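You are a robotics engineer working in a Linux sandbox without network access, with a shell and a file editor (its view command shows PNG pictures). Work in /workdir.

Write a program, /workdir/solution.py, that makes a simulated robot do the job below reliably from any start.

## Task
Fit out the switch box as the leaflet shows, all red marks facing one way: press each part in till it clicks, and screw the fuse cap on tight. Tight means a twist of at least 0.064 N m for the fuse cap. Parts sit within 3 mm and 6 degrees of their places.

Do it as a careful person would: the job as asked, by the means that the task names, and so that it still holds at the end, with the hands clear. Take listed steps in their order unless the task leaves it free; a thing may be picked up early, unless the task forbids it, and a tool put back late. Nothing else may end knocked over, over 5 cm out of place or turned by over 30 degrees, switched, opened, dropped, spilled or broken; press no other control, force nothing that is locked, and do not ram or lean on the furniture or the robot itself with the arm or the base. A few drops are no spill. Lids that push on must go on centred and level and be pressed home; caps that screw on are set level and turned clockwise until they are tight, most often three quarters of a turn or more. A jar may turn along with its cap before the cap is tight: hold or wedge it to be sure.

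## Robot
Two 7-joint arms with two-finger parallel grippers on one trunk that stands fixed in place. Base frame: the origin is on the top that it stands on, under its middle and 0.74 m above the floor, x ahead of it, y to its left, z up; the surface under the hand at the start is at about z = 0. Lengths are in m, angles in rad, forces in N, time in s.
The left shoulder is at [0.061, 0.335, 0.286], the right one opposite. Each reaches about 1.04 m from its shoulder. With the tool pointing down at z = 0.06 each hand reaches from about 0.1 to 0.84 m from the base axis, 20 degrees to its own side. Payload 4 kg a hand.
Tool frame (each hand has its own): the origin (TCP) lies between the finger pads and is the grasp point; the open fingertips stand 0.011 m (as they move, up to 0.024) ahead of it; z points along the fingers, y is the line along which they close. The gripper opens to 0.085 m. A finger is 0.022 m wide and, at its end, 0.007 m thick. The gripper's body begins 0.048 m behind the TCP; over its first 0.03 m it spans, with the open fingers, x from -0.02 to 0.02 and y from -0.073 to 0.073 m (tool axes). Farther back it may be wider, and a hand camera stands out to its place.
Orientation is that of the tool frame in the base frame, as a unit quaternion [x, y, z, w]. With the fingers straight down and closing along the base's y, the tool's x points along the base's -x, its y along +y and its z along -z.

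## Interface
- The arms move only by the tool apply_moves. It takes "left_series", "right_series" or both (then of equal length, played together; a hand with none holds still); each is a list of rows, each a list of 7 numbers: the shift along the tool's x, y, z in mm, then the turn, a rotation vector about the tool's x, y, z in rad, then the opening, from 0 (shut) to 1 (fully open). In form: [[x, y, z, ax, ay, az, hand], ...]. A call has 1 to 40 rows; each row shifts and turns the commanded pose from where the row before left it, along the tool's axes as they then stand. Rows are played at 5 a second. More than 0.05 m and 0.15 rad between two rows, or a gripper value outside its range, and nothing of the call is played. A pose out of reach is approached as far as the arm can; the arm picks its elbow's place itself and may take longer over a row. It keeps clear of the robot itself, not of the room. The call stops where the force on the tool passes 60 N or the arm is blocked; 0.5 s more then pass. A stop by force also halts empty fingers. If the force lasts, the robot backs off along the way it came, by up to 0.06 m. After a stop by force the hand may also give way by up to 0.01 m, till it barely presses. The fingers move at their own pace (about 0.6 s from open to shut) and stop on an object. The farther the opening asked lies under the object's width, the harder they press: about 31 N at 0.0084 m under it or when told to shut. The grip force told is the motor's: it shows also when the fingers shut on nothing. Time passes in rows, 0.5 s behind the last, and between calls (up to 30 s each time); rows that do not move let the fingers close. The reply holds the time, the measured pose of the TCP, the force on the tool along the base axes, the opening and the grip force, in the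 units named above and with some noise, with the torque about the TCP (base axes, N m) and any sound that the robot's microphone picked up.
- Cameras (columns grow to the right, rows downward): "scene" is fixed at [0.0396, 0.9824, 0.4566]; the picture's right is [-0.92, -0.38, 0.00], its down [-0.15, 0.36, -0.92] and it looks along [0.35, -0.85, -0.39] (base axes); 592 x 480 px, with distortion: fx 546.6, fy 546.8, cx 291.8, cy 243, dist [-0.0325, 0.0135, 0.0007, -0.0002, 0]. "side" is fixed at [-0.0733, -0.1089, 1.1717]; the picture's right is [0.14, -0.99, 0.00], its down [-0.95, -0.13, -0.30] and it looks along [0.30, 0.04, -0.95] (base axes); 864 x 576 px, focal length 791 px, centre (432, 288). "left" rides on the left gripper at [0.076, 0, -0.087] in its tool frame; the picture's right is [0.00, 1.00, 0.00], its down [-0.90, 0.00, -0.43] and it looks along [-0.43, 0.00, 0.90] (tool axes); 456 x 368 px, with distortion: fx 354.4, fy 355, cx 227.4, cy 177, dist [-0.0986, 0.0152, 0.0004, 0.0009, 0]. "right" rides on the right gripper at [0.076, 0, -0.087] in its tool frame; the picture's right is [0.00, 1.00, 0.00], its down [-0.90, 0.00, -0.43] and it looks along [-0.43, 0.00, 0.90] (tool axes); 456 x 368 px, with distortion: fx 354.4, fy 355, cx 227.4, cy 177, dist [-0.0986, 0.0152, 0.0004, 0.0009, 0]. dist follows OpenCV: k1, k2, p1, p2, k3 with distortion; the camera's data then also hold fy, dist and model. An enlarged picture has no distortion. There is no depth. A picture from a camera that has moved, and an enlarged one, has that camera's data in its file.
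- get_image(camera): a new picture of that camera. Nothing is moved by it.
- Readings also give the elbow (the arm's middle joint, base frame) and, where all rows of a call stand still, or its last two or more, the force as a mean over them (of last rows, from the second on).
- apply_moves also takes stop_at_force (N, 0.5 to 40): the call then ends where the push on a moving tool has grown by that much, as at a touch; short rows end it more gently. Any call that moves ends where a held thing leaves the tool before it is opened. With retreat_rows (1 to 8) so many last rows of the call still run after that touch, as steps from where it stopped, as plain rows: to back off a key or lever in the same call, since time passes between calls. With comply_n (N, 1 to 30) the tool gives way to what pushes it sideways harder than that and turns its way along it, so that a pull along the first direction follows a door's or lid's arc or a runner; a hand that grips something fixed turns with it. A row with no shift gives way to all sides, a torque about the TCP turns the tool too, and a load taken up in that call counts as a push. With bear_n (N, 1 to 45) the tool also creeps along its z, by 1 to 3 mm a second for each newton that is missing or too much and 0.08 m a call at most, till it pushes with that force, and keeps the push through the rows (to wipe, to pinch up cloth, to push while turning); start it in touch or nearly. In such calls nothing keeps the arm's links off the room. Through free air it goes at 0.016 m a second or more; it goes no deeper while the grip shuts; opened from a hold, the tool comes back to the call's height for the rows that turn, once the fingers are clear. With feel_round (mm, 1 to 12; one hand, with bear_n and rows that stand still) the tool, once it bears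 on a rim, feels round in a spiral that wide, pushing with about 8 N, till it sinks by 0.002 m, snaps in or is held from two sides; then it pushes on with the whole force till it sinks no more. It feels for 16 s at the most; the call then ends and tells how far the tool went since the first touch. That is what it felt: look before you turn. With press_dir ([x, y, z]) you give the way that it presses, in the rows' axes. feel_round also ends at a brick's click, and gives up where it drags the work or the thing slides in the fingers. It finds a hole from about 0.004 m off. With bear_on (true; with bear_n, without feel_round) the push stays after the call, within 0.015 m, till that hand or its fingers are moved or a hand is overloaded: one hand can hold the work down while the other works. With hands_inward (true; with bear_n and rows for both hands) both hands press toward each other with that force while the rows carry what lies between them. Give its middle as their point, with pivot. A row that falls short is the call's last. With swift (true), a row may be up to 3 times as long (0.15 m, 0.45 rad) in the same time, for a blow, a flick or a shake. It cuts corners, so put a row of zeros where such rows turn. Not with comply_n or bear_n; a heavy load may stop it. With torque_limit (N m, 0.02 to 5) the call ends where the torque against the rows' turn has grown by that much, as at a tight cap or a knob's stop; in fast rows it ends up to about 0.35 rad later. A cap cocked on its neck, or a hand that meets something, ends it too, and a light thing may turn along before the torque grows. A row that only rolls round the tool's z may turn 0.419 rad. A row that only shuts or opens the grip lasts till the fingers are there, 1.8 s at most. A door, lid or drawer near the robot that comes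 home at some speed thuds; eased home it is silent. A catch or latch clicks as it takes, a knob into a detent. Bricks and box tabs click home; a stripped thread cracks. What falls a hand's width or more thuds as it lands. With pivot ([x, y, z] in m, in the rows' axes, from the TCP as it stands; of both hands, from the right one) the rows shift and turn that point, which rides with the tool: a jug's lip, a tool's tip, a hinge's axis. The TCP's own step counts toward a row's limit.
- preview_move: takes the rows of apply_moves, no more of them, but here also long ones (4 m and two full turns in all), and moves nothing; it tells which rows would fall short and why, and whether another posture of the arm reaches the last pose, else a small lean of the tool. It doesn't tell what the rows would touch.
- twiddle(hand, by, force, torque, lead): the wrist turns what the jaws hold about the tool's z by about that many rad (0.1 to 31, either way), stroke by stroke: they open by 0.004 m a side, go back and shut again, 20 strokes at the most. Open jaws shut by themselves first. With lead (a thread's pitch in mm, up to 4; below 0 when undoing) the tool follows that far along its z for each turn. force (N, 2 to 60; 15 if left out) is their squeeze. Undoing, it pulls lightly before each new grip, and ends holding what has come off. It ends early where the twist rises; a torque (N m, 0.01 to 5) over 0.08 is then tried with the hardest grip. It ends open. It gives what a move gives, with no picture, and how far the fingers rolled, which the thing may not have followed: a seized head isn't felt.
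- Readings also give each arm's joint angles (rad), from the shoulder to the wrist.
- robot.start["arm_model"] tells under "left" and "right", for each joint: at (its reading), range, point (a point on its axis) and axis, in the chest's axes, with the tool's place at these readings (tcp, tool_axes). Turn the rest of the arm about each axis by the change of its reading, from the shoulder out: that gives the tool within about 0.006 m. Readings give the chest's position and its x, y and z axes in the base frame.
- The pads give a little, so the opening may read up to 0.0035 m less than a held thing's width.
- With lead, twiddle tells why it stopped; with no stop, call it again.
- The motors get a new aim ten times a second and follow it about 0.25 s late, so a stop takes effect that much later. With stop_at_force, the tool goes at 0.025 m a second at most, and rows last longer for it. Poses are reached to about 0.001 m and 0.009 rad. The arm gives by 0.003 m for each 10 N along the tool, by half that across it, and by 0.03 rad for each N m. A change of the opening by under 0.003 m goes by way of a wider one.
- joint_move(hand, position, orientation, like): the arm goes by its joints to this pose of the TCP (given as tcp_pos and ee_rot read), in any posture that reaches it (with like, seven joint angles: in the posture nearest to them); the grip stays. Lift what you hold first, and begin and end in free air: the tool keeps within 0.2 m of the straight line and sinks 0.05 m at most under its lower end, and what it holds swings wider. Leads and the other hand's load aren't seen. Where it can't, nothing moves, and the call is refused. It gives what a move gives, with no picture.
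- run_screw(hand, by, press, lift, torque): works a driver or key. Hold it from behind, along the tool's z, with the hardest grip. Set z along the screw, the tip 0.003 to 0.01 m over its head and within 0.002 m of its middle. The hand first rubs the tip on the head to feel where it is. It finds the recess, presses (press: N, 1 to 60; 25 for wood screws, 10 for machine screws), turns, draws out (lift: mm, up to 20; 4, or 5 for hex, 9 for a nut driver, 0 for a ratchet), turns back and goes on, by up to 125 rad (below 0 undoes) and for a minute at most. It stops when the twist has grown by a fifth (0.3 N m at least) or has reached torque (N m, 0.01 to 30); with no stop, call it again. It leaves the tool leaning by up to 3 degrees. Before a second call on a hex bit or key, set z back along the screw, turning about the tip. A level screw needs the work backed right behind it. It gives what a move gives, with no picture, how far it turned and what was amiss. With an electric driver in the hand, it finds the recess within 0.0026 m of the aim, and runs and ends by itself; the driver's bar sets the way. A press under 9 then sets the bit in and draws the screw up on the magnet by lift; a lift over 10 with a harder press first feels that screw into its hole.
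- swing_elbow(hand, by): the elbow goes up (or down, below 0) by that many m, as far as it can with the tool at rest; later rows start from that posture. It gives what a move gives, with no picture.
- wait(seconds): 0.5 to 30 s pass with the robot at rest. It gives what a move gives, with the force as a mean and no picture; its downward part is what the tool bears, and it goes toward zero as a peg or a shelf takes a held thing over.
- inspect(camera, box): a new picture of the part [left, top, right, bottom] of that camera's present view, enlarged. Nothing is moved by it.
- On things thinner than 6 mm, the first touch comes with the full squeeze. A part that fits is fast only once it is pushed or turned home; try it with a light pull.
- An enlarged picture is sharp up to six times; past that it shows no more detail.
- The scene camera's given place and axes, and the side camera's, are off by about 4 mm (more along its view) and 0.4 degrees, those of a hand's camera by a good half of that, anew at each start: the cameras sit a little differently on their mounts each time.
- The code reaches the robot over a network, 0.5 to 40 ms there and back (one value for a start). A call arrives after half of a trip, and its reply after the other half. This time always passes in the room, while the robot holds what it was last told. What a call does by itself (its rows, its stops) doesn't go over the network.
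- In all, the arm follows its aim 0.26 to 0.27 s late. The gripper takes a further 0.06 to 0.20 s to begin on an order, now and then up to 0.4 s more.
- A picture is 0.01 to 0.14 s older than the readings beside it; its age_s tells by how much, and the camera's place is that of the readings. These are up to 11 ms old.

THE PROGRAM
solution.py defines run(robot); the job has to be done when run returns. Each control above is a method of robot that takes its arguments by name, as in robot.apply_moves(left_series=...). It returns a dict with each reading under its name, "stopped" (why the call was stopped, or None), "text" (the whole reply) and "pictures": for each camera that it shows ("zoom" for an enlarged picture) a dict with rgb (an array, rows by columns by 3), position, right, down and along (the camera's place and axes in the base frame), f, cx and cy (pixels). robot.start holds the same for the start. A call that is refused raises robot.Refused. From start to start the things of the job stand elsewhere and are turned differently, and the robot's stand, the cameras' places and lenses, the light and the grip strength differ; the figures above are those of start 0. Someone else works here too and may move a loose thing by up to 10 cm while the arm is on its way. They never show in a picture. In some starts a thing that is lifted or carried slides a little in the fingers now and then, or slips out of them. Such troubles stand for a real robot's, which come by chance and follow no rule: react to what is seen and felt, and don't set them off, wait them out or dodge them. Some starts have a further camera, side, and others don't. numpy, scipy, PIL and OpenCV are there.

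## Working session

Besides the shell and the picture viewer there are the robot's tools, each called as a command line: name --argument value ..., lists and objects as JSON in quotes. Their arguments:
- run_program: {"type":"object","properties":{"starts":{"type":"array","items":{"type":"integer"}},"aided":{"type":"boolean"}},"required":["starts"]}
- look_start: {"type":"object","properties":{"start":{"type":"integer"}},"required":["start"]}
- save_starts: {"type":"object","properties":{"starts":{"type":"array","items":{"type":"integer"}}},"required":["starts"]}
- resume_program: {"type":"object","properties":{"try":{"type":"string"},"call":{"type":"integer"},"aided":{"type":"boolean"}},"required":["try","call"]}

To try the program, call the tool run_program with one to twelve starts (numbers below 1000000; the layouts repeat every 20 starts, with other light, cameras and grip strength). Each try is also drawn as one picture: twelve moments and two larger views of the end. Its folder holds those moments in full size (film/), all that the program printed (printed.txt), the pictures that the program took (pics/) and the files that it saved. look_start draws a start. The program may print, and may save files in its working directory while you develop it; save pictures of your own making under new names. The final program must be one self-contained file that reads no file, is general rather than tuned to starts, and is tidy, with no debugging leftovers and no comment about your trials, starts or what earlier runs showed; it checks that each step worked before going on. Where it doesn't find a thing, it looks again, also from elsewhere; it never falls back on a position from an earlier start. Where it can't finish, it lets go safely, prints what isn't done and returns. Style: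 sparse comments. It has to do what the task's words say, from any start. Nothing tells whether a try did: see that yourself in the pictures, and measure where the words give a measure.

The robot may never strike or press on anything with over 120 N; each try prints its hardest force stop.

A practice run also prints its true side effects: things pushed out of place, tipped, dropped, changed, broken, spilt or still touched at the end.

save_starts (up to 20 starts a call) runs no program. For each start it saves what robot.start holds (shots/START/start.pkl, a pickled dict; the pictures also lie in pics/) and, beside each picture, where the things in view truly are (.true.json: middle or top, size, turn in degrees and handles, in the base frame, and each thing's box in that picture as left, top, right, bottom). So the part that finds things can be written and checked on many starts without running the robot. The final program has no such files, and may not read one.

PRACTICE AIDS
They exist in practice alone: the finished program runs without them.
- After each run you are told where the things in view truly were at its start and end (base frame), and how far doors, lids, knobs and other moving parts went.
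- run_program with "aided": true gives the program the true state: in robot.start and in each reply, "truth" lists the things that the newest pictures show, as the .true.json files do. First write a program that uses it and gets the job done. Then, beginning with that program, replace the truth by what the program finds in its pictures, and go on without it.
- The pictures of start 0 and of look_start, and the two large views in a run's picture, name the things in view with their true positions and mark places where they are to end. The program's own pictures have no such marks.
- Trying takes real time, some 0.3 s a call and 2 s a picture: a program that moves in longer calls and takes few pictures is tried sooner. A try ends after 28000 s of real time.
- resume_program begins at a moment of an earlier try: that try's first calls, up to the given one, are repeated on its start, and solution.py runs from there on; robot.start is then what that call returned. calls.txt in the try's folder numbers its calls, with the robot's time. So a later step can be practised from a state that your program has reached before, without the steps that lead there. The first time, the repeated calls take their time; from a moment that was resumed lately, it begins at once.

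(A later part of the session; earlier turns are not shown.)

```bash
cd /workdir && wc -l src/*.py && cat src/geom.py
```

```text
  143 src/find.py
  340 src/geom.py
   26 src/hand.py
   56 src/kin.py
   65 src/parts.py
   63 src/see.py
  693 total
import functools

import cv2
import numpy as np
from scipy.spatial import ConvexHull
from scipy.spatial.transform import Rotation as Rot

MM = 0.001
X, Y, Z = np.eye(3)

# Mean and spread of log brightness, log red/blue and log green/magenta on faces that look up.
PAINTS = {
    'wood': (4.55, 0.57, 0.02, 0.45, 0.11, 0.025),
    'blue': (4.45, -0.53, -0.06, 0.45, 0.14, 0.025),
    'white': (5.35, 0.03, 0.01, 0.22, 0.07, 0.025),
    'cream': (5.3, 0.25, 0.075, 0.22, 0.07, 0.025),
    'grey': (4.95, -0.05, 0, 0.24, 0.07, 0.025),
    'lead': (4.7, -0.03, 0, 0.3, 0.07, 0.025),
    'steel': (4.9, 0, 0, 0.4, 0.09, 0.025),
    'black': (3.8, -0.02, 0, 0.5, 0.16, 0.03),
    'hole': (3.5, 0.1, 0.03, 0.55, 0.35, 0.08),
    'red': (4.6, 1.0, -0.45, 0.35, 0.42, 0.15),
    'green': (4.5, -0.2, 0.7, 0.35, 0.15, 0.2),
    'yellow': (4.65, 1.25, 0.48, 0.3, 0.25, 0.12),
    'brass': (4.6, 0.9, 0.25, 0.6, 0.3, 0.1),
    'brown': (4.45, 0.62, -0.05, 0.3, 0.2, 0.025),
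    'slate': (4.62, -0.21, 0.01, 0.27, 0.08, 0.02),
    'unknown': (0, 0, 0, 0.1, 0.1, 0.1),
}

PAINT = {name: 2 * i for i, name in enumerate(PAINTS)}


def colour_table():
    """For each colour, how surely it is each paint, on a flat and on a steep face, and not the table or a tray."""
    rgb = np.indices((64,) * 3, np.float32).reshape(3, -1).T * 4 + 2
    tone = np.log(rgb + 12) @ np.float32([[1 / 3, 1, -0.5], [1 / 3, 0, 1], [1 / 3, -1, -0.5]])
    near = np.stack([np.exp(-0.5 * np.square((tone - model[:3] * (1 - steep * np.float32([0.14, 0.3, 0.3])))
                                             / np.hypot(model[3:], steep * np.float32([0.25, 0.3, 0.04]))).sum(1))
                     for model in np.float32(list(PAINTS.values())) for steep in (0, 1)], 1)
    ground = near[:, [PAINT['wood']]] + near[:, [PAINT['blue']]]
    return near / (near + 0.03 + ground * (np.arange(near.shape[1]) > 3))


LIKENESS = colour_table()


def unit(v):
    return v / (np.linalg.norm(v, axis=-1, keepdims=True) + 1e-12)


def rot(axis, angle):
    return Rot.from_rotvec(np.multiply.outer(angle, axis)).as_matrix()


def rotvec(R):
    return Rot.from_matrix(R).as_rotvec()


def pose(R=None, p=(0, 0, 0)):
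    T = np.eye(4)
    T[:3, 3] = p
    if R is not None:
        T[:3, :3] = R
    return T


def inv(T):
    return np.linalg.inv(T)


def apply(T, P):
    return P @ T[:3, :3].T + T[:3, 3]


def shifted(T, d):
    return pose(T[:3, :3], T[:3, 3] + d)


def ring(r, n=24):
    a = np.arange(n) * 2 * np.pi / n
    return r * np.c_[np.cos(a), np.sin(a)]


def rect(w, l):
    return np.array([[w, l], [-w, l], [-w, -l], [w, -l]]) / 2


def level(outline, z, at=(0, 0)):
    return np.c_[outline + at, np.full(len(outline), z)]


def block(w, l, z0, z1, at=(0, 0), r=0):
    if not r:
        return np.r_[level(rect(w, l), z0, at), level(rect(w, l), z1, at)]
    ball = np.concatenate([level(ring(r * np.cos(a), 12), r * np.sin(a)) for a in np.radians(np.arange(-90, 91, 30))])
    return (block(w - 2 * r, l - 2 * r, z0 + r, z1 - r, at)[:, None] + ball).reshape(-1, 3)


def lathe(*profile, at=(0, 0), n=24):
    return np.concatenate([level(ring(r, n), z, at) for r, z in profile])


class Shape:
    """Convex solids and flat marks, given in mm as (points, paint), sampled along edges and faces."""

    def __init__(self, solids, marks=(), step=1.0, symmetry=1):
        self.solids, self.marks, self.symmetry = list(solids), list(marks), symmetry
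        edges, faces, planes = [], [], []
        rng = np.random.default_rng(0)

        def add_edge(a, b, left, right, crease):
            n = max(1, round(np.linalg.norm(b - a) / step))
            points = a + np.outer((np.arange(n) + 0.5) / n, b - a)
            edges.append(np.c_[points, np.tile([*unit(b - a), *left, *right, crease, np.linalg.norm(b - a) / n], (n, 1))])

        for points, paint in solids:
            hull = ConvexHull(points)
            normal = hull.equations[:, :3]
            planes.append(np.unique(hull.equations.round(6), axis=0) * [1, 1, 1, MM])
            bend = np.einsum('nd,nkd->nk', normal, normal[hull.neighbors])
            for i, k in np.argwhere((bend < 0.9999) & (hull.neighbors > np.arange(len(bend))[:, None])):
                add_edge(*points[np.delete(hull.simplices[i], k)], normal[i], normal[hull.neighbors[i, k]], bend[i, k] < 0.6)
            tri = points[hull.simplices]
            area = np.linalg.norm(np.cross(tri[:, 1] - tri[:, 0], tri[:, 2] - tri[:, 0]), axis=1) / 2
            n = int(area.sum() / (3 * step) ** 2) + 1
            pick = np.searchsorted(np.cumsum(area), (np.arange(n) + 0.5) / n * area.sum())
            spots = np.einsum('nk,nkd->nd', rng.dirichlet([1, 1, 1], n), tri[pick])
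            faces.append(np.c_[spots, normal[pick], np.tile([area.sum() / n, PAINT[paint]], (n, 1))])
        faces = np.concatenate(faces)
        for outline, paint in marks:
            ahead, middle = np.roll(outline, -1, axis=0), outline.mean(0)
            up = np.cross(outline - middle, ahead - middle).sum(0) / 2
            area, up = np.linalg.norm(up), unit(up)
            for a, b in zip(outline, ahead):
                add_edge(a, b, up, up, True)
            faces = faces[(np.abs((faces[:, :3] - middle) @ up) > 0.6)
                          | (np.cross(ahead - outline, faces[:, None, :3] - outline) @ up < 0).any(1)]
            spots = np.concatenate([middle + k * (outline[::len(outline) // 4] - middle) for k in (0.25, 0.55)]) + 0.3 * up
            weight = max(area, min(4 * area, 200)) / len(spots)
            faces = np.r_[faces, np.c_[spots, np.tile([*up, weight, PAINT[paint]], (len(spots), 1))]]
        edges = np.concatenate(edges)
        self.point, self.tangent, self.side = edges[:, :3] * MM, edges[:, 3:6], edges[:, 6:12].reshape(-1, 2, 3)
        self.crease, self.length = edges[:, 12] > 0, edges[:, 13]
        self.spot, self.normal, self.area, self.paint = faces[:, :3] * MM, faces[:, 3:6], faces[:, 6], faces[:, 7].astype(int)
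        self.planes, self.first = np.concatenate(planes), np.cumsum([0] + [len(p) for p in planes[:-1]])
        corners = np.concatenate([s[0] for s in solids]) * MM
        self.corners = corners[ConvexHull(corners).vertices]
        self.middle = (corners.min(0) + corners.max(0)) / 2
        self.radius = np.linalg.norm(self.corners - self.middle, axis=1).max()
        cloud = np.r_[corners, self.point, self.spot]
        self.cloud = cloud[np.unique((cloud / (3 * step * MM)).round(), axis=0, return_index=True)[1]]
        self.templates = {}

    def hides(self, P, eye, margin=-0.15 * MM):
        d = P @ self.planes[:, :3].T + self.planes[:, 3] - margin
        rate = self.planes[:, :3] @ eye + self.planes[:, 3] - margin - d
        t = -d / np.where(np.abs(rate) < 1e-9, 1e-9, rate)
        enter = np.maximum.reduceat(np.where(rate <= -1e-9, t, 0), self.first, axis=1)
        leave = np.minimum.reduceat(np.where(rate <= -1e-9, 1, t), self.first, axis=1)
        return (np.maximum(enter, 0) < np.minimum(leave, 1)).any(1)

    def distance(self, P):
        return np.maximum.reduceat(P @ self.planes[:, :3].T + self.planes[:, 3], self.first, axis=1).min(1)

    def edges_seen(self, eye):
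        facing = np.einsum('nkd,nd->nk', self.side, unit(eye - self.point))
        front = (facing > 0).sum(1)
        i = np.flatnonzero((front == 1) | (front == 2) & self.crease & (facing.min(1) > 0.08))
        return i[~self.hides(self.point[i], eye)]

    def spots_seen(self, eye):
        facing = np.einsum('nd,nd->n', self.normal, unit(eye - self.spot))
        i = np.flatnonzero(facing > 0.15)
        i = i[~self.hides(self.spot[i], eye)]
        return i, self.area[i] * facing[i]


class View:
    """One undistorted picture with the pose of its camera."""

    def __init__(self, picture, mount=np.eye(4)):
        axes = Rot.from_matrix(np.c_[picture['right'], picture['down'], picture['along']]).as_matrix()
        self.given = pose(axes, picture['position'])
        self.T = self.given @ mount
        self.f, self.centre = picture['f'], np.array([picture['cx'], picture['cy']]) - 0.5
        self.rgb = cv2.GaussianBlur(picture['rgb'].astype(np.float32), (0, 0), 0.8)
        self.size = np.array(self.rgb.shape[1::-1])
        self.colour = (self.rgb.astype(np.int32) >> 2) @ np.int32([4096, 64, 1])
        self.open = np.ones(self.rgb.shape[:2], np.uint8)
        self.blockers, self.maps = [], []

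    @property
    def eye(self):
        return self.T[:3, 3]

    def project(self, P):
        c = (P - self.eye) @ self.T[:3, :3]
        return c[..., :2] / np.maximum(c[..., 2:], 1e-3) * self.f + self.centre

    def ground(self, uv, z):
        d = np.concatenate([(uv - self.centre) / self.f, np.ones_like(uv[..., :1])], -1) @ self.T[:3, :3].T
        return self.eye + d * (z - self.eye[2]) / np.minimum(d[..., 2:], -1e-3)

    def scale(self, p):
        return self.f / ((p - self.eye) @ self.T[:3, 2])

    def shows(self, P, border=3):
        uv = self.project(P)
        ok = ((uv > border) & (uv < self.size - 1 - border)).all(1)
        for shape, T, margin in self.blockers:
            back = inv(T)
            ok[ok] = ~shape.hides(apply(back, P[ok]), apply(back, self.eye), margin)
        return ok

    def outline(self, shape, T):
        """Indices, places, pixels and pixel normals of the shape's visible edge samples."""
        i = shape.edges_seen(apply(inv(T), self.eye))
        i = i[self.shows(apply(T, shape.point[i]))]
        P = apply(T, shape.point[i])
        uv = self.project(P)
        t = self.project(P + 1e-4 * shape.tangent[i] @ T[:3, :3].T) - uv
        seen = np.linalg.norm(t, axis=1) / (1e-4 * self.scale(P)) * shape.length[i]
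        return i, P, uv, unit(t[:, ::-1] * [1, -1]), seen

    def cover(self, shape, T, grow=0):
        mask = np.zeros_like(self.open)
        for points, _ in shape.solids:
            uv = self.project(apply(T, points * MM)).clip(-5000, 5000).round().astype(np.int32)
            cv2.fillConvexPoly(mask, cv2.convexHull(uv), 1)
        return cv2.dilate(mask, np.ones((2 * grow + 1,) * 2)) > 0

    def pick(self, image, P):
        u, v = np.moveaxis(np.clip(self.project(P) + 1.5, 0, self.size + 1).astype(int), -1, 0)
        return np.pad(image, 1)[v, u]

    def evidence(self, blur):
        """Maps for and against edges by direction and paints by slope, spread by about blur, and their scale."""
        if not self.maps:
            dx, dy = (cv2.Sobel(self.rgb, -1, 1 - a, a) / 4 for a in (0, 1))
            xx, yy, xy = (dx * dx).sum(2), (dy * dy).sum(2), (dx * dy).sum(2)
            strength = np.clip((np.sqrt(xx + yy) / (np.linalg.norm(self.rgb, axis=2) + 40) - 0.025) / 0.1, 0, 1)
            turn = np.arctan2(2 * xy, xx - yy)[..., None] - np.arange(8, dtype=np.float32) * np.pi / 4
            m = np.dstack([strength[..., None] * np.maximum(np.cos(turn), 0) ** 2, LIKENESS[self.colour]])
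            m = (m - 0.35) * self.open[..., None]
            for _ in range(4):
                self.maps.append(np.pad(cv2.GaussianBlur(m, (3, 3), 0.6), ((1, 1), (1, 1), (0, 0))))
                m[..., :8] = cv2.dilate(m[..., :8].copy(), np.ones((3, 3)))
                m = cv2.resize(m, None, fx=0.5, fy=0.5)
        k = int(np.clip(round(np.log2(0.5 * blur * self.f / self.eye[2])), 0, 3))
        return self.maps[k], 0.5 ** k


def sample(image, uv):
    uv = uv.astype(np.float32)
    return cv2.remap(image, uv[..., 0], uv[..., 1], cv2.INTER_LINEAR, borderMode=cv2.BORDER_REPLICATE)


def find_edges(view, uv, normal, reach):
    """Offset in pixels to the likeliest edge along each normal, and its contrast."""
    n = int(reach) + 3
    steps = np.arange(-n - 1, n + 2)
    line = uv[:, None] + steps[:, None] * normal[:, None]
    aside = 1.2 * normal[:, None, ::-1] * [1, -1]
    profile = (sample(view.rgb, line) + sample(view.rgb, line + aside) + sample(view.rgb, line - aside)) / 3
    slope = np.linalg.norm(profile[:, 2:] - profile[:, :-2], axis=2)
    contrast = slope / (np.linalg.norm(profile[:, 1:-1], axis=2) + 40)
    a, b, c = slope[:, :-2], slope[:, 1:-1], slope[:, 2:]
    worth = np.where((b >= a) & (b > c), np.sqrt(np.minimum(contrast[:, 1:-1], 0.25)), 0)
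    k = np.argmax(worth * np.exp(-(steps[2:-2] / reach) ** 2), axis=1)
    rows = np.arange(len(uv))
    a, b, c = a[rows, k], b[rows, k], c[rows, k]
    return steps[2:-2][k] + (a - c) / np.minimum(2 * (a - 2 * b + c), -1e-6), worth[rows, k] ** 2


def edge_terms(view, shape, T, reach):
    """Edge misses in m, their weights, and their slopes by a shift and a turn of the shape about its middle."""
    i, P, uv, normal, seen = view.outline(shape, T)
    if not len(i):
        return i, P, np.zeros((0, 3)), np.zeros(0), np.zeros(0), seen
    scale = view.scale(P)
    miss, contrast = find_edges(view, uv, normal, max(reach * scale.mean(), 1.5))
    pull = np.c_[normal, -np.einsum('nd,nd->n', normal, uv - view.centre) / view.f] @ view.T[:3, :3].T
    return i, P, pull, miss / scale, np.clip((contrast - 0.012) / 0.04, 0, 1), seen


def nudge(T, d, about):
    R = Rot.from_rotvec(d[3:]).as_matrix()
    return pose(R, about + d[:3] - R @ about) @ T


def refine(shape, views, T, slack, reaches=(3, 2, 1.2, 0.7, 0.5), axes=np.eye(3)):
    """Fits the pose to the pictures' edges; slack is the leeway for shifts and turns along the given axes."""
    start, frame = T, np.kron(np.eye(2), axes)
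    prior = frame @ np.diag(1 / np.square(slack)) @ frame.T
    for reach in np.array(reaches) * MM:
        middle = apply(T, shape.middle)
        _, P, pull, miss, sure, seen = (np.concatenate(v) for v in zip(*(edge_terms(v, shape, T, reach) for v in views)))
        J = np.c_[pull, np.cross(P - middle, pull)]
        off = np.r_[middle - apply(start, shape.middle), rotvec(T[:3, :3] @ start[:3, :3].T)]
        d = np.zeros(6)
        for width in (1, 0.5, 0.35):
            w = sure * seen / (1 + ((miss - J @ d) / (width * reach)) ** 2) ** 2 / (1.5 * reach) ** 2
            d = np.linalg.solve(J.T * w @ J + prior, J.T * w @ miss - prior @ off)
        T = nudge(T, d, middle)
    return T


def support(shape, views, T, within=0.6 * MM):
    """Share of the visible outline that lies on edges in the pictures, and the visible length in mm."""
    found = total = 0
    for view in views:
        i, P, _, miss, sure, seen = edge_terms(view, shape, T, within)
        if len(i):
            found += (sure * seen)[np.abs(miss) < max(within, 1 / view.scale(P).mean())].sum()
            total += seen.sum()
    return found / max(total, 1), total


def calibrate(shape, views, T, slack):
    """Fits the camera's place on its mount together with the pose of one thing seen from several sides."""
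    mount, prior = np.eye(4), np.diag(1 / np.square([*slack, 0.004, 0.004, 0.004, 0.007, 0.007, 0.007]))
    off = np.zeros(12)
    for reach in np.array([5, 4, 3, 2, 1.5, 1, 0.7, 0.7]) * MM:
        middle, rows = apply(T, shape.middle), []
        for view in views:
            view.T = view.given @ mount
            _, P, pull, miss, sure, seen = edge_terms(view, shape, T, reach)
            R = view.T[:3, :3]
            rows.append((np.c_[pull, np.cross(P - middle, pull), -pull @ R, -np.cross(P - view.eye, pull) @ R], miss, sure * seen))
        J, miss, sure = (np.concatenate(v) for v in zip(*rows))
        d = np.zeros(12)
        for width in (1, 0.5, 0.35):
            w = sure / (1 + ((miss - J @ d) / (width * reach)) ** 2) ** 2 / (1.5 * reach) ** 2
            d = np.linalg.solve(J.T * w @ J + prior, J.T * w @ miss - prior @ off)
        off += d
        T, mount = nudge(T, d[:6], middle), mount @ nudge(np.eye(4), d[6:], np.zeros(3))
    for view in views:
        view.T = view.given @ mount
    return T, mount
```

```bash
cd /workdir && cat src/kin.py src/parts.py src/hand.py
```

```text
from geom import *


class Chain:
    """Kinematics of one arm, for many postures at once."""

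    def __init__(self, model, chest):
        self.range = np.array(model['range'])
        self.axis, self.point = np.array(model['axis'], float), np.array(model['point']) + chest
        self.axis /= np.linalg.norm(self.axis, axis=1)[:, None]
        self.tool = pose(Rot.from_matrix(np.array(model['tool_axes']).T).as_matrix(), np.array(model['tcp']) + chest)
        links = self.links(-np.array([model['at']]))[0]
        self.point = np.einsum('jab,jb->ja', links[:, :3, :3], self.point) + links[:, :3, 3]
        self.axis = np.einsum('jab,jb->ja', links[:, :3, :3], self.axis)
        self.tool = links[6] @ self.tool
        self.sign = np.sign(self.axis[:, 1] + self.axis[:, 2])
        self.shoulder = np.r_[self.point[0, :2], self.point[1, 2]]
        self.upper, self.fore, self.hand = np.diff([*self.point[[1, 3, 5], 2], self.tool[2, 3]])

    def links(self, q):
        out, T = np.empty((len(q), 7, 4, 4)), np.eye(4)
        for j in range(7):
            E = np.tile(np.eye(4), (len(q), 1, 1))
            E[:, :3, :3] = rot(self.axis[j], q[:, j])
            E[:, :3, 3] = self.point[j] - E[:, :3, :3] @ self.point[j]
            out[:, j] = T = T @ E
        return out

    def solve(self, T):
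        """Elbow-up postures for tool poses T, and which of them are valid."""
        Y, Z = np.eye(3)[1:]
        w = T[:, :3, 3] - self.hand * T[:, :3, 2] - self.shoulder
        d = np.linalg.norm(w, axis=1)
        a, b = self.upper, self.fore
        q = np.zeros((len(T), 7))
        q[:, 0] = np.arctan2(w[:, 1], w[:, 0])
        q[:, 3] = np.arccos(np.clip((d * d - a * a - b * b) / (2 * a * b), -0.9, 0.99))
        q[:, 1] = np.arccos(w[:, 2] / d) - np.arctan2(b * np.sin(q[:, 3]), a + b * np.cos(q[:, 3]))
        W = (rot(Z, q[:, 0]) @ rot(Y, q[:, 1] + q[:, 3])).transpose(0, 2, 1) @ T[:, :3, :3] @ self.tool[:3, :3].T
        q[:, 4] = np.arctan(W[:, 1, 2] / (W[:, 0, 2] + 1e-12))
        W = rot(Z, -q[:, 4]) @ W
        q[:, 5] = np.arctan2(W[:, 0, 2], W[:, 2, 2])
        q[:, 6] = np.arctan2(W[:, 1, 0], W[:, 1, 1])
        q *= self.sign
        for _ in range(5):
            L = self.links(q)
            now = L[:, 6] @ self.tool
            err = np.c_[T[:, :3, 3] - now[:, :3, 3],
                        0.3 * Rot.from_matrix(T[:, :3, :3] @ now[:, :3, :3].transpose(0, 2, 1)).as_rotvec()]
            ax = np.einsum('njab,jb->nja', L[:, :, :3, :3], self.axis)
            pt = np.einsum('njab,jb->nja', L[:, :, :3, :3], self.point) + L[:, :, :3, 3]
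            J = np.concatenate([np.cross(ax, now[:, None, :3, 3] - pt), 0.3 * ax], 2)
            q += (J @ np.linalg.solve(J.transpose(0, 2, 1) @ J + 1e-5 * np.eye(6), err[..., None]))[..., 0]
        q[:, 6] = (q[:, 6] + np.pi) % (2 * np.pi) - np.pi
        ok = (np.linalg.norm(err, axis=1) < 1e-3) & (q > self.range[:, 0] + 0.04).all(1) & (q < self.range[:, 1] - 0.04).all(1)
        return q, ok
from geom import *

SLOT_X, SLOT_Y = (-62.5, -37.5, 0, 50), (42.5, -42.5)
THREE_PINS, TWO_PINS = ((3.9, (0, 11.1)), (2.9, (9.55, -11.1)), (2.9, (-9.55, -11.1))), ((2.9, (9.55, 0)), (2.9, (-9.55, 0)))


def module(width, paint):
    return [(block(width, 45, 18.2, 30), paint), (block(width - 4.4, 40, 0, 18.2), 'black')]


def holes(pattern, z):
    return [(level(ring(r, 16), z, at), 'hole') for r, at in pattern]


def pins(pattern, z):
    return [(lathe((r - 0.4, 0), (r - 0.4, z), at=at, n=12), 'brass') for r, at in pattern]


def switch(width):
    rocker, mark = block(width - 5, 36, 30, 31), level(rect(10, 6), 0, (0, 12))
    rocker[4:, 2], mark[:, 2] = 32.6 + 0.075 * rocker[4:, 1], 32.7 + 0.075 * mark[:, 1]
    return Shape(module(width, 'white') + [(rocker, 'white')], [(mark, 'red')])


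def dial():
    dots = [(level(ring(1.15, 8), 30, (19.7 * np.sin(a), 19.7 * np.cos(a))), 'black') for a in np.arange(1, 6) * np.pi / 3.5]
    return Shape(module(49.2, 'white') + [(lathe((3, 30), (3, 41)), 'steel')], dots + [(level(ring(1.9, 12), 30, (0, 19.8)), 'red')])


def rack():
    solids = [(block(7, 154, 0, 7, (x, 57)), 'grey') for x in (-102, 18)] + [(lathe((9.1, 0), (9.1, 12.2), at=(61, -95)), 'black')]
    stands = ((-92, THREE_PINS), (-7, TWO_PINS))
    return Shape(solids + [(block(49.6, 47.6, 0, 19.3, (x, -95)), 'grey') for x, _ in stands],
                 [(outline + [x, -95, 0], paint) for x, pattern in stands for outline, paint in holes(pattern, 19.3)], 1.5)


def leaflet():
    sheet, prop = (np.array([(x, y, z) for x in (-w, w) for y, z in side])
                   for w, side in ((210, ((0, 0), (2, 0), (191, 265), (193, 265))), (208, ((4, 0), (193, 0), (193, 260)))))
    return Shape([(sheet, 'white'), (prop, 'unknown')], step=4)


SHAPES = {
    'box': Shape([(block(199, 159, 0, 42), 'slate'), (block(14, 15, 14, 28, (0, 87)), 'black')],
                 [(level(rect(46.3 if x >= 0 else 21.3, 41), 42, (x, y)), 'black') for x in SLOT_X for y in SLOT_Y], 2.5),
    'pilot lamp': Shape(module(24.2, 'white') + [(block(15.7, 29.8, 30, 33), 'red')], symmetry=2),
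    'narrow switch': switch(24.2),
    'wide switch': switch(49.2),
    'three-pin socket': Shape(module(49.3, 'cream'), holes(THREE_PINS, 30)),
    'two-pin socket': Shape(module(49.3, 'grey'), holes(TWO_PINS, 30), symmetry=2),
    'fan regulator': dial(),
    'fuse holder': Shape(module(24.0, 'black') + [(lathe((6.7, 30), (6.7, 36)), 'brass')], holes([(4.4, (0, 0))], 36), symmetry=2),
    'frame': Shape([(block(163, 5.7, 0, 10, (0, y)), 'brown') for y in (-26.7, 26.7)]
                   + [(block(5.7, 54, 0, 9.8, (x, 0)), 'brown') for x in (-78.65, 78.65)], step=1.5, symmetry=2),
    'fuse': Shape([(lathe((3.05, 0), (3.05, 31.7), n=16), 'steel')], symmetry=12),
    'knob': Shape([(lathe((14.9, 0), (14.9, 12), (14.3, 15.3), (13.3, 16.5), n=32), 'lead')], [(level(rect(3, 10.7), 16.9, (0, 6.7)), 'red')]),
    'fuse cap': Shape([(lathe((11, 0), (11, 18.5), (9, 20), n=32), 'black')], [(level(ring(6.1, 16), 20), 'yellow')], symmetry=12),
    'adaptor': Shape([(block(39.8, 41.8, 16.5, 48, r=2.6), 'white')] + pins(THREE_PINS, 16.5), holes(THREE_PINS, 48)),
    'night lamp': Shape([(block(40, 33.8, 16, 36, r=2.6), 'white'), (lathe((14, 36), (15.2, 47), (12.6, 55.6), (6.6, 61)), 'green')]
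                        + pins(TWO_PINS, 16), symmetry=2),
    'tray': Shape([(block(292, 302, 0, 4), 'blue')] + [(block(290, 9, 0, 16, (0, y)), 'blue') for y in (-155.5, 155.5)]
                  + [(block(9, 300, 0, 16, (x, 0)), 'blue') for x in (-150.5, 150.5)], step=2.5, symmetry=2),
    'rack': rack(),
    'leaflet': leaflet(),
}
from find import *

DOWN = np.diag([-1.0, 1, -1])
WIDEST = 0.085
TRUNK = Shape([(lathe((51, 0), (51, 46)), 'unknown'), (lathe((40, 46), (40, 92)), 'unknown'), (block(190, 60, 90, 112, (-23, 0)), 'unknown'),
               (np.r_[level(ring(19, 12), 110, (-8, 0)), level(ring(19, 12), 800, (-215, 0))], 'unknown')], step=3)


def tip(gap):
    """How far the fingertips stand ahead of the TCP."""
    return np.sqrt(0.05715 ** 2 - (gap / 2 - 0.0049) ** 2) - 0.0325


@functools.lru_cache(None)
def gripper_mm(gap):
    g, t = gap / 2, tip(gap * MM) / MM
    link = ((g + 2, t - 37.5), (g + 15, t - 32), (g + 32, t - 46), (61 + g / 4, -62), (61 + g / 4, -88), (10, -88), (10, -50))
    finger = [block(22, 6.5, t - 37.5, t, (0, g + 3.25)), block(14, 7, t - 37.5, t - 6.5, (0, g + 10)),
              np.array([(x, y, z) for x in (-18, 18) for y, z in link])]
    body = [block(42, 84, -105, -48), lathe((39, -140), (39, -100), n=12), lathe((48, -250), (48, -140), n=12),
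            block(24, 34, -125, -83, (-45, 0)), block(66, 28, -122, -83, (66, 0)), block(44, 86, -170, -136, (56, 0))]
    return Shape([(s, 'black') for s in finger + [s * [1, -1, 1] for s in finger] + body], step=10)


def gripper(gap):
    return gripper_mm(int(round(gap / MM)))
```

```bash
cd /workdir && cat src/find.py src/see.py && cat my/mk.sh && cat my/explib2.py
```

```text
from parts import *

_k = np.arange(120) + 0.5
DIRECTIONS = np.c_[np.sqrt(1 - (1 - _k / 60) ** 2)[:, None] * np.c_[np.cos(2.39996 * _k), np.sin(2.39996 * _k)], 1 - _k / 60]
SPOTS, EDGES, EDGE_WIDTH = 50, 70, 5


def spread(weights, n):
    return np.searchsorted(np.cumsum(weights), (np.arange(n) + 0.5) / n * weights.sum())


def template(shape, k):
    """Rows of point, normal or tangent, paint and weight for the shape as seen from direction k."""
    if k not in shape.templates:
        eye = shape.middle + 0.5 * DIRECTIONS[k]
        (i, area), j = shape.spots_seen(eye), shape.edges_seen(eye)
        length = shape.length[j] * np.linalg.norm(np.cross(shape.tangent[j], DIRECTIONS[k]), axis=1)
        i, j = i[spread(area, SPOTS)], j[spread(length, EDGES)]
        shape.templates[k] = np.r_[
            np.c_[shape.spot[i], shape.normal[i], shape.paint[i], np.full(SPOTS, area.sum() / SPOTS)],
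            np.c_[shape.point[j], shape.tangent[j], np.zeros(EDGES), np.full(EDGES, EDGE_WIDTH * length.sum() / EDGES)]].astype(np.float32)
    return shape.templates[k]


def rate(shape, view, T, blur):
    """Evidence in mm2 for each of the poses T."""
    maps, shrink = view.evidence(blur)
    C = (inv(view.T) @ T).astype(np.float32)
    bins = np.argmax(-np.einsum('nab,na->nb', C[:, :3, :3], C[:, :3, 3] + C[:, :3, :3] @ shape.middle) @ DIRECTIONS.T, axis=1)
    score = np.zeros(len(T))
    for k in np.unique(bins):
        rows, n = template(shape, k), np.flatnonzero(bins == k)
        R = C[n, :3, :3]
        P = R @ rows[:, :3].T + C[n, :3, 3:]
        xy = P[:, :2] / np.maximum(P[:, 2:], 0.01)
        t = R @ rows[SPOTS:, 3:6].T
        t = t[:, :2] - xy[:, :, SPOTS:] * t[:, 2:]
        layer = np.c_[8 + rows[:SPOTS, 6].astype(int) + (T[n, 2, :3] @ rows[:SPOTS, 3:6].T < 0.5),
                      (np.arctan2(t[:, 1], t[:, 0]) * (8 / np.pi) + 12.5).astype(int) % 8]
        u, v = (np.clip((xy[:, a] * view.f + view.centre[a] + 0.5) * shrink + 1, 0, maps.shape[1 - a] - 1).astype(int) for a in (0, 1))
        score[n] = maps[v, u, layer] @ rows[:, 7]
    return score


def distinct(shape, T, score, count):
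    x = T[:, :3, 0]
    side = {1: x, 2: 0.5 * (x[:, :, None] * x[:, None]).reshape(-1, 9)}.get(shape.symmetry, x[:, :0])
    key = np.c_[(T[:, :3, :3] @ shape.middle + T[:, :3, 3]) / shape.radius, T[:, :3, 2], side]
    score, kept = score.copy(), []
    while len(kept) < count and score.max() > -np.inf:
        kept.append(np.argmax(score))
        score[np.linalg.norm(key - key[kept[-1]], axis=1) < 0.6] = -np.inf
    return T[kept]


def search(shape, views, T, step, upright, count=6):
    """The best few poses near the given ones, which lie about a step apart."""
    rng = np.random.default_rng(0)
    score = sum(rate(shape, v, T, step) for v in views)
    T = distinct(shape, T, score, count)
    n = 50 if upright else 150
    while step > 1.2 * MM:
        turn = rng.normal(0, min(step / shape.radius, 0.25) * 0.8, (len(T), n, 3)) * (Z if upright else 1)
        shift = rng.normal(0, step * 0.6, (len(T), n, 3)) * (X + Y)
        turn[:, 0] = shift[:, 0] = 0
        tries = np.repeat(T[:, None], n, 1)
        tries[..., :3, :3] = Rot.from_rotvec(turn.reshape(-1, 3)).as_matrix().reshape(len(T), n, 3, 3) @ T[:, None, :3, :3]
        tries[..., :3, 3] += shift + (T[:, None, :3, :3] - tries[..., :3, :3]) @ shape.middle
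        step *= 0.7
        score = sum(rate(shape, v, tries.reshape(-1, 4, 4), step) for v in views).reshape(len(T), n)
        T = tries[np.arange(len(T)), score.argmax(1)]
    order = np.argsort(-score.max(1))
    return T[order], score.max(1)[order]


def turns(shape, step, upright):
    """Orientations that move the shape's far corners by about a step from one to the next."""
    n = int(np.clip(np.pi * shape.radius / step, 12, 40)) // 4 * 4
    if upright:
        return rot(Z, np.arange(max(n // shape.symmetry, 1)) * 2 * np.pi / n)
    spins = rot(Z, np.arange(12 // shape.symmetry) * np.pi / 6)
    ups = DIRECTIONS[::3] * [1, 1, 1]
    leans = Rot.from_rotvec(unit(np.cross(Z, ups)) * np.arccos(ups[:, 2:])).as_matrix()
    return (leans[:, None] @ spins).reshape(-1, 3, 3)


def resting(shape, R, places):
    """Poses with each orientation, resting at each place."""
    T = np.tile(np.eye(4), (len(R), len(places), 1, 1))
    T[..., :3, :3] = R[:, None]
    T[..., :3, 3] = places - np.c_[(R @ shape.middle)[:, :2], (R[:, 2] @ shape.corners.T).min(1)][:, None]
    return T.reshape(-1, 4, 4)


def verdict(shape, views, T):
    """How well the pictures bear out outline and paint, from 0 to 1; the area seen in mm2; and its share of the whole."""
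    edges, length = support(shape, views, T)
    good = total = whole = 0
    for view in views:
        i, area = shape.spots_seen(apply(inv(T), view.eye))
        P = apply(T, shape.spot[i])
        steep = shape.normal[i] @ T[2, :3] < 0.5
        area = area * np.where(steep, 0.5, 1)
        whole, area = whole + area.sum(), area * view.shows(P)
        good, total = good + LIKENESS[view.pick(view.colour, P), shape.paint[i] + steep] @ area, total + area.sum()
    return (edges + good / max(total, 1)) / 2, total + EDGE_WIDTH * length, total / max(whole, 1)


CELL = 0.004
GROUND = np.dstack(np.meshgrid(np.arange(-0.2, 1, CELL), np.arange(-1.1, 1.1, CELL), 0, indexing='ij')).reshape(300, -1, 3)
FLAT = (0.01, 0.01, 1e-4, 1e-4, 1e-4, 0.1)


def chart(views, paint, z=0):
    """For each view and ground cell: 1 where that paint shows at height z, -1 where another does, else 0."""
    return np.array([v.pick(np.where(LIKENESS[v.colour, PAINT[paint]] > 0.5, 1, -1) * v.open, GROUND + z * Z) for v in views])


def patches(mask, least):
    mask = cv2.morphologyEx(np.uint8(mask), cv2.MORPH_OPEN, np.ones((3, 3)))
    _, label, stats, _ = cv2.connectedComponentsWithStats(mask)
    return [GROUND[label == k] for k in 1 + np.argsort(-stats[1:, 4]) if stats[k, 4] * CELL ** 2 > least]


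def find_table(views):
    top = (chart(views, 'wood') > 0).any(0) | (chart(views, 'blue') > 0).any(0)
    cells = patches(top, 0)[0][:, :2]
    return np.percentile(cells, [0.1, 99.9], axis=0), top


def find_leaflet(views, table, top):
    inside = ((GROUND[..., :2] > table[0]) & (GROUND[..., :2] < table[1])).all(2)
    vote = np.where(top, -2, (chart(views, 'white') > 0).any(0) * inside).astype(np.float32)
    behind, ahead = (cv2.boxFilter(vote, -1, (round(0.42 / CELL), 10), anchor=(52, k)) for k in (0, 9))
    T = pose(rot(Z, -np.pi / 2), GROUND.reshape(-1, 3)[np.argmax(behind - 0.2 * np.maximum(ahead, -1))])
    return refine(SHAPES['leaflet'], views, T, (0.01, 0.02, 1e-4, 1e-4, 1e-4, 0.03), (12, 8, 5, 3))


def find_trays(views):
    for cells in patches(chart(views, 'blue', 0.014).sum(0) > 0, 0.04):
        centre, size, angle = cv2.minAreaRect(np.float32(cells[:, :2]))
        R = rot(Z, np.radians(angle + 90 * (size[0] > size[1])))
        yield refine(SHAPES['tray'], views, pose(R, [*centre, 0]), FLAT, (3, 2))
from hand import *

PARTS = {'pilot lamp': 1, 'narrow switch': 2, 'three-pin socket': 1, 'fan regulator': 1, 'fuse holder': 1, 'two-pin socket': 1,
         'wide switch': 1, 'frame': 2, 'fuse': 1, 'knob': 1, 'fuse cap': 1, 'adaptor': 1, 'night lamp': 1}
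FREE = (0.004, 0.004, 0.004, 0.15, 0.15, 0.15)
LEVEL = (0.004, 0.004, 0.003, 1e-4, 1e-4, 0.1)


class Thing:
    def __init__(self, kind, T, fit=1.0):
        self.kind, self.shape, self.T, self.fit = kind, SHAPES[kind], T, fit

    @property
    def middle(self):
        return apply(self.T, self.shape.middle)


def unclaimed(view, things):
    free = view.open > 0
    for thing in things:
        if thing.kind != 'tray':
            claimed = view.cover(thing.shape, thing.T, 1 + int(0.002 * view.f / view.eye[2]))
            if thing.kind in ('box', 'rack'):
                foreign = [PAINT[p] for p in ('white', 'cream', 'red', 'green', 'yellow', 'brown') if PAINT[p] not in thing.shape.paint]
                claimed &= LIKENESS[:, foreign].max(1)[view.colour] < 0.95
            free &= ~claimed
    return free


def blobs(view, things, table, framing=False):
    """Pixels of each patch that no known thing explains: frame-coloured ones, or all others."""
    wood, blue, brown = (LIKENESS[view.colour, PAINT[p]] for p in ('wood', 'blue', 'brown'))
    size = int(np.clip(0.003 * view.f / view.eye[2], 2, 9))
    seam = np.minimum(*(cv2.dilate(m, np.ones((5, 5))) for m in (wood, blue))) > 0.5
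    odd = brown > 0.7 if framing else (wood + blue < 0.3) & (brown < 0.7)
    odd = cv2.morphologyEx(np.uint8(odd & ~seam & unclaimed(view, things)), cv2.MORPH_OPEN, np.ones((size, size)))
    _, label = cv2.connectedComponents(cv2.dilate(odd, np.ones((size * (12 if framing else 1),) * 2)))
    label *= odd
    for k in 1 + np.argsort(-np.bincount(label.ravel())[1:]):
        uv = np.argwhere(label == k)[:, ::-1].astype(float)
        P = view.ground(uv, 0.02)
        inside = ((P[:, :2] > table[0] + 0.01) & (P[:, :2] < table[1] - 0.01)).all(1)
        if inside.sum() / view.scale(P.mean(0)) ** 2 > (300 if framing else 50) * MM ** 2 and inside.mean() > 0.5:
            yield uv[inside]


def identify(view, P, kinds, upright):
    """Fits each kind to the patch of the picture that shows the points P; gives the likeliest things, best first."""
    guesses = []
    for kind in kinds:
        shape, step = SHAPES[kind], 0.003 if kind == 'fuse' else 0.005
        places = view.ground(view.project(P), 0.004 + shape.middle[2]) * [1, 1, 0]
        if kind == 'frame':
            places = (places[::len(P) // 100 + 1, None] + level(ring(0.027, 16), 0.009)).reshape(-1, 3)
        places = np.unique((places / [step, step, 0.001]).round(), axis=0) * [step, step, 0.001] + 0.002 * Z
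        T, score = search(shape, [view], resting(shape, turns(shape, step, upright), places), step, upright)
        guesses += [(s / shape.radius, kind, guess) for s, guess in zip(score, T)]
    found = []
    for _, kind, T in sorted(guesses, key=lambda g: -g[0])[:10]:
        T = refine(SHAPES[kind], [view], T, LEVEL if upright else FREE, (2, 1.2, 0.7, 0.5))
        fit, area, share = verdict(SHAPES[kind], [view], T)
        found.append(((fit - 0.55) * area, Thing(kind, T, fit * min(1, 0.4 + 0.7 * share))))
    return [thing for _, thing in sorted(found, key=lambda f: -f[0])]
cd /workdir; cat "$@" | grep -v '^from \(geom\|kin\|parts\) import' > solution.py
import pickle,time
np.set_printoptions(precision=2,suppress=True,linewidth=170)
DOWN=np.diag([-1.,1,-1])
def tip(g): return np.sqrt(0.05715**2-(g/2-0.0049)**2)-0.0325
class Arm:
    def __init__(s,robot,h):
        s.robot,s.h,s.r=robot,h,robot.start
        s.chain=Chain(pickle.load(open('/workdir/shots/0/start.pkl','rb'))['arm_model'][h] if 'arm_model' not in robot.start else robot.start['arm_model'][h],np.array([0,0,0.2859]))
        s.cmd=s.T; s.gap=s.r[h+'_finger_gap']; s.mount=np.eye(4)
        p=pickle.load(open('/workdir/shots/0/start.pkl','rb')) if h not in robot.start['pictures'] else robot.start
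        s.cam=inv(pose(Rot.from_quat(p[h+'_ee_rot']).as_matrix(),p[h+'_tcp_pos']))@View(p['pictures'][h]).given
    @property
    def T(s): return pose(Rot.from_quat(s.r[s.h+'_ee_rot']).as_matrix(),s.r[s.h+'_tcp_pos'])
    @property
    def q(s): return np.array(s.r[s.h+'_joint angles'])
    def rows(s,rows,**k):
        s.r=s.robot.apply_moves(**{s.h+'_series':[[float(v) for v in r]+[float(np.clip(s.gap/0.085,0,1))] for r in rows]},**k)
        for r in rows: s.cmd=s.cmd@pose(Rot.from_rotvec(r[3:]).as_matrix(),np.array(r[:3])*MM)
        if s.r['stopped'] or 'bear_n' in k: s.cmd=s.T
        return s.r
    def line(s,T,step=0.04,**k):
        D=inv(s.cmd)@T; rv=rotvec(D[:3,:3]); n=int(max(np.linalg.norm(D[:3,3])/step,np.linalg.norm(rv)/0.14))+1
        return s.rows([[*(Rot.from_rotvec(-rv*i/n).apply(D[:3,3])/n/MM),*(rv/n)] for i in range(n)],**k)
    def grip(s,g): s.gap=g; return s.rows([[0]*6])
    def go(s,T):
        q,ok=s.chain.solve(T[None]); assert ok[0],T
        d=(q[0,6]-s.q[6])*s.chain.sign[6]
        if abs(d)>0.8:
            n=int(abs(d)/0.4)+1; s.rows([[0,0,0,0,0,d/n]]*n)
        s.r=s.robot.joint_move(hand=s.h,position=T[:3,3].tolist(),orientation=Rot.from_matrix(T[:3,:3]).as_quat().tolist(),like=q[0].tolist()); s.cmd=T
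    def look(s,P,pad=0.008):
        c=apply(inv(s.T@s.cam@s.mount),P); x=c[:,:2]/c[:,2:]; x*=1-0.0986*(x**2).sum(1,keepdims=True)
        uv=x*354.4+[227.4,177]; w=pad/c[:,2].mean()*354
        b=np.clip(np.r_[uv.min(0)-w,uv.max(0)+w],0,[456,368,456,368])
        return View(s.robot.inspect(camera=s.h,box=[int(round(v)) for v in b])['pictures']['zoom'],s.mount)
    def aim(s,p,R,dist): return pose(R,np.array(p)-R@(s.cam[:3,3]+s.cam[:3,2]*dist))
    def say(s,tag):
        t=s.r['text'].split('\n'); keep=[l for l in t if not l.startswith(('left_','right_','chest','t:')) and 'joints allow' not in l]
        print(tag,'t',s.r['t'],'p',s.T[:3,3]*1000,'F',s.r[s.h+'_contact_force'],'Tq',s.r[s.h+'_ft_torque'],'gap',s.r[s.h+'_finger_gap'],s.r[s.h+'_grasp_force'],'|',' / '.join(keep))
def tp(robot,name,k=0):
    t=[t for t in robot.start['truth'] if t['name'].startswith(name)][k]
    return pose(rot(Z,np.radians(t['yaw'])),[*t['centre'][:2],t['foot_top_z'][0]])
def show(T): return (T[:3,3]*1000).round(2), np.degrees([np.arctan2(T[1,0],T[0,0]),T[0,2],T[1,2]]).round(2)
FLAT=[.01,.01,3e-4,1e-4,1e-4,.1]
def calib(A,B,yaws):
    V=[]
    for y in yaws:
        A.go(A.aim(apply(B,[0,0,0.04]*np.ones(3)),rot(Z,y)@DOWN,0.30)); V.append(A.look(apply(B,SHAPES['box'].corners),0.0))
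    B,A.mount=calibrate(SHAPES['box'],V,B,[.01,.01,3e-4,1e-4,1e-4,.1])
    print('mount',A.mount[:3,3]*1000,np.degrees(rotvec(A.mount[:3,:3])),show(B),[show(refine(SHAPES['box'],[v],B,FLAT))[0] for v in V])
    return B
def feasible(A,Ts): return A.chain.solve(np.array(Ts))[1].all()
```

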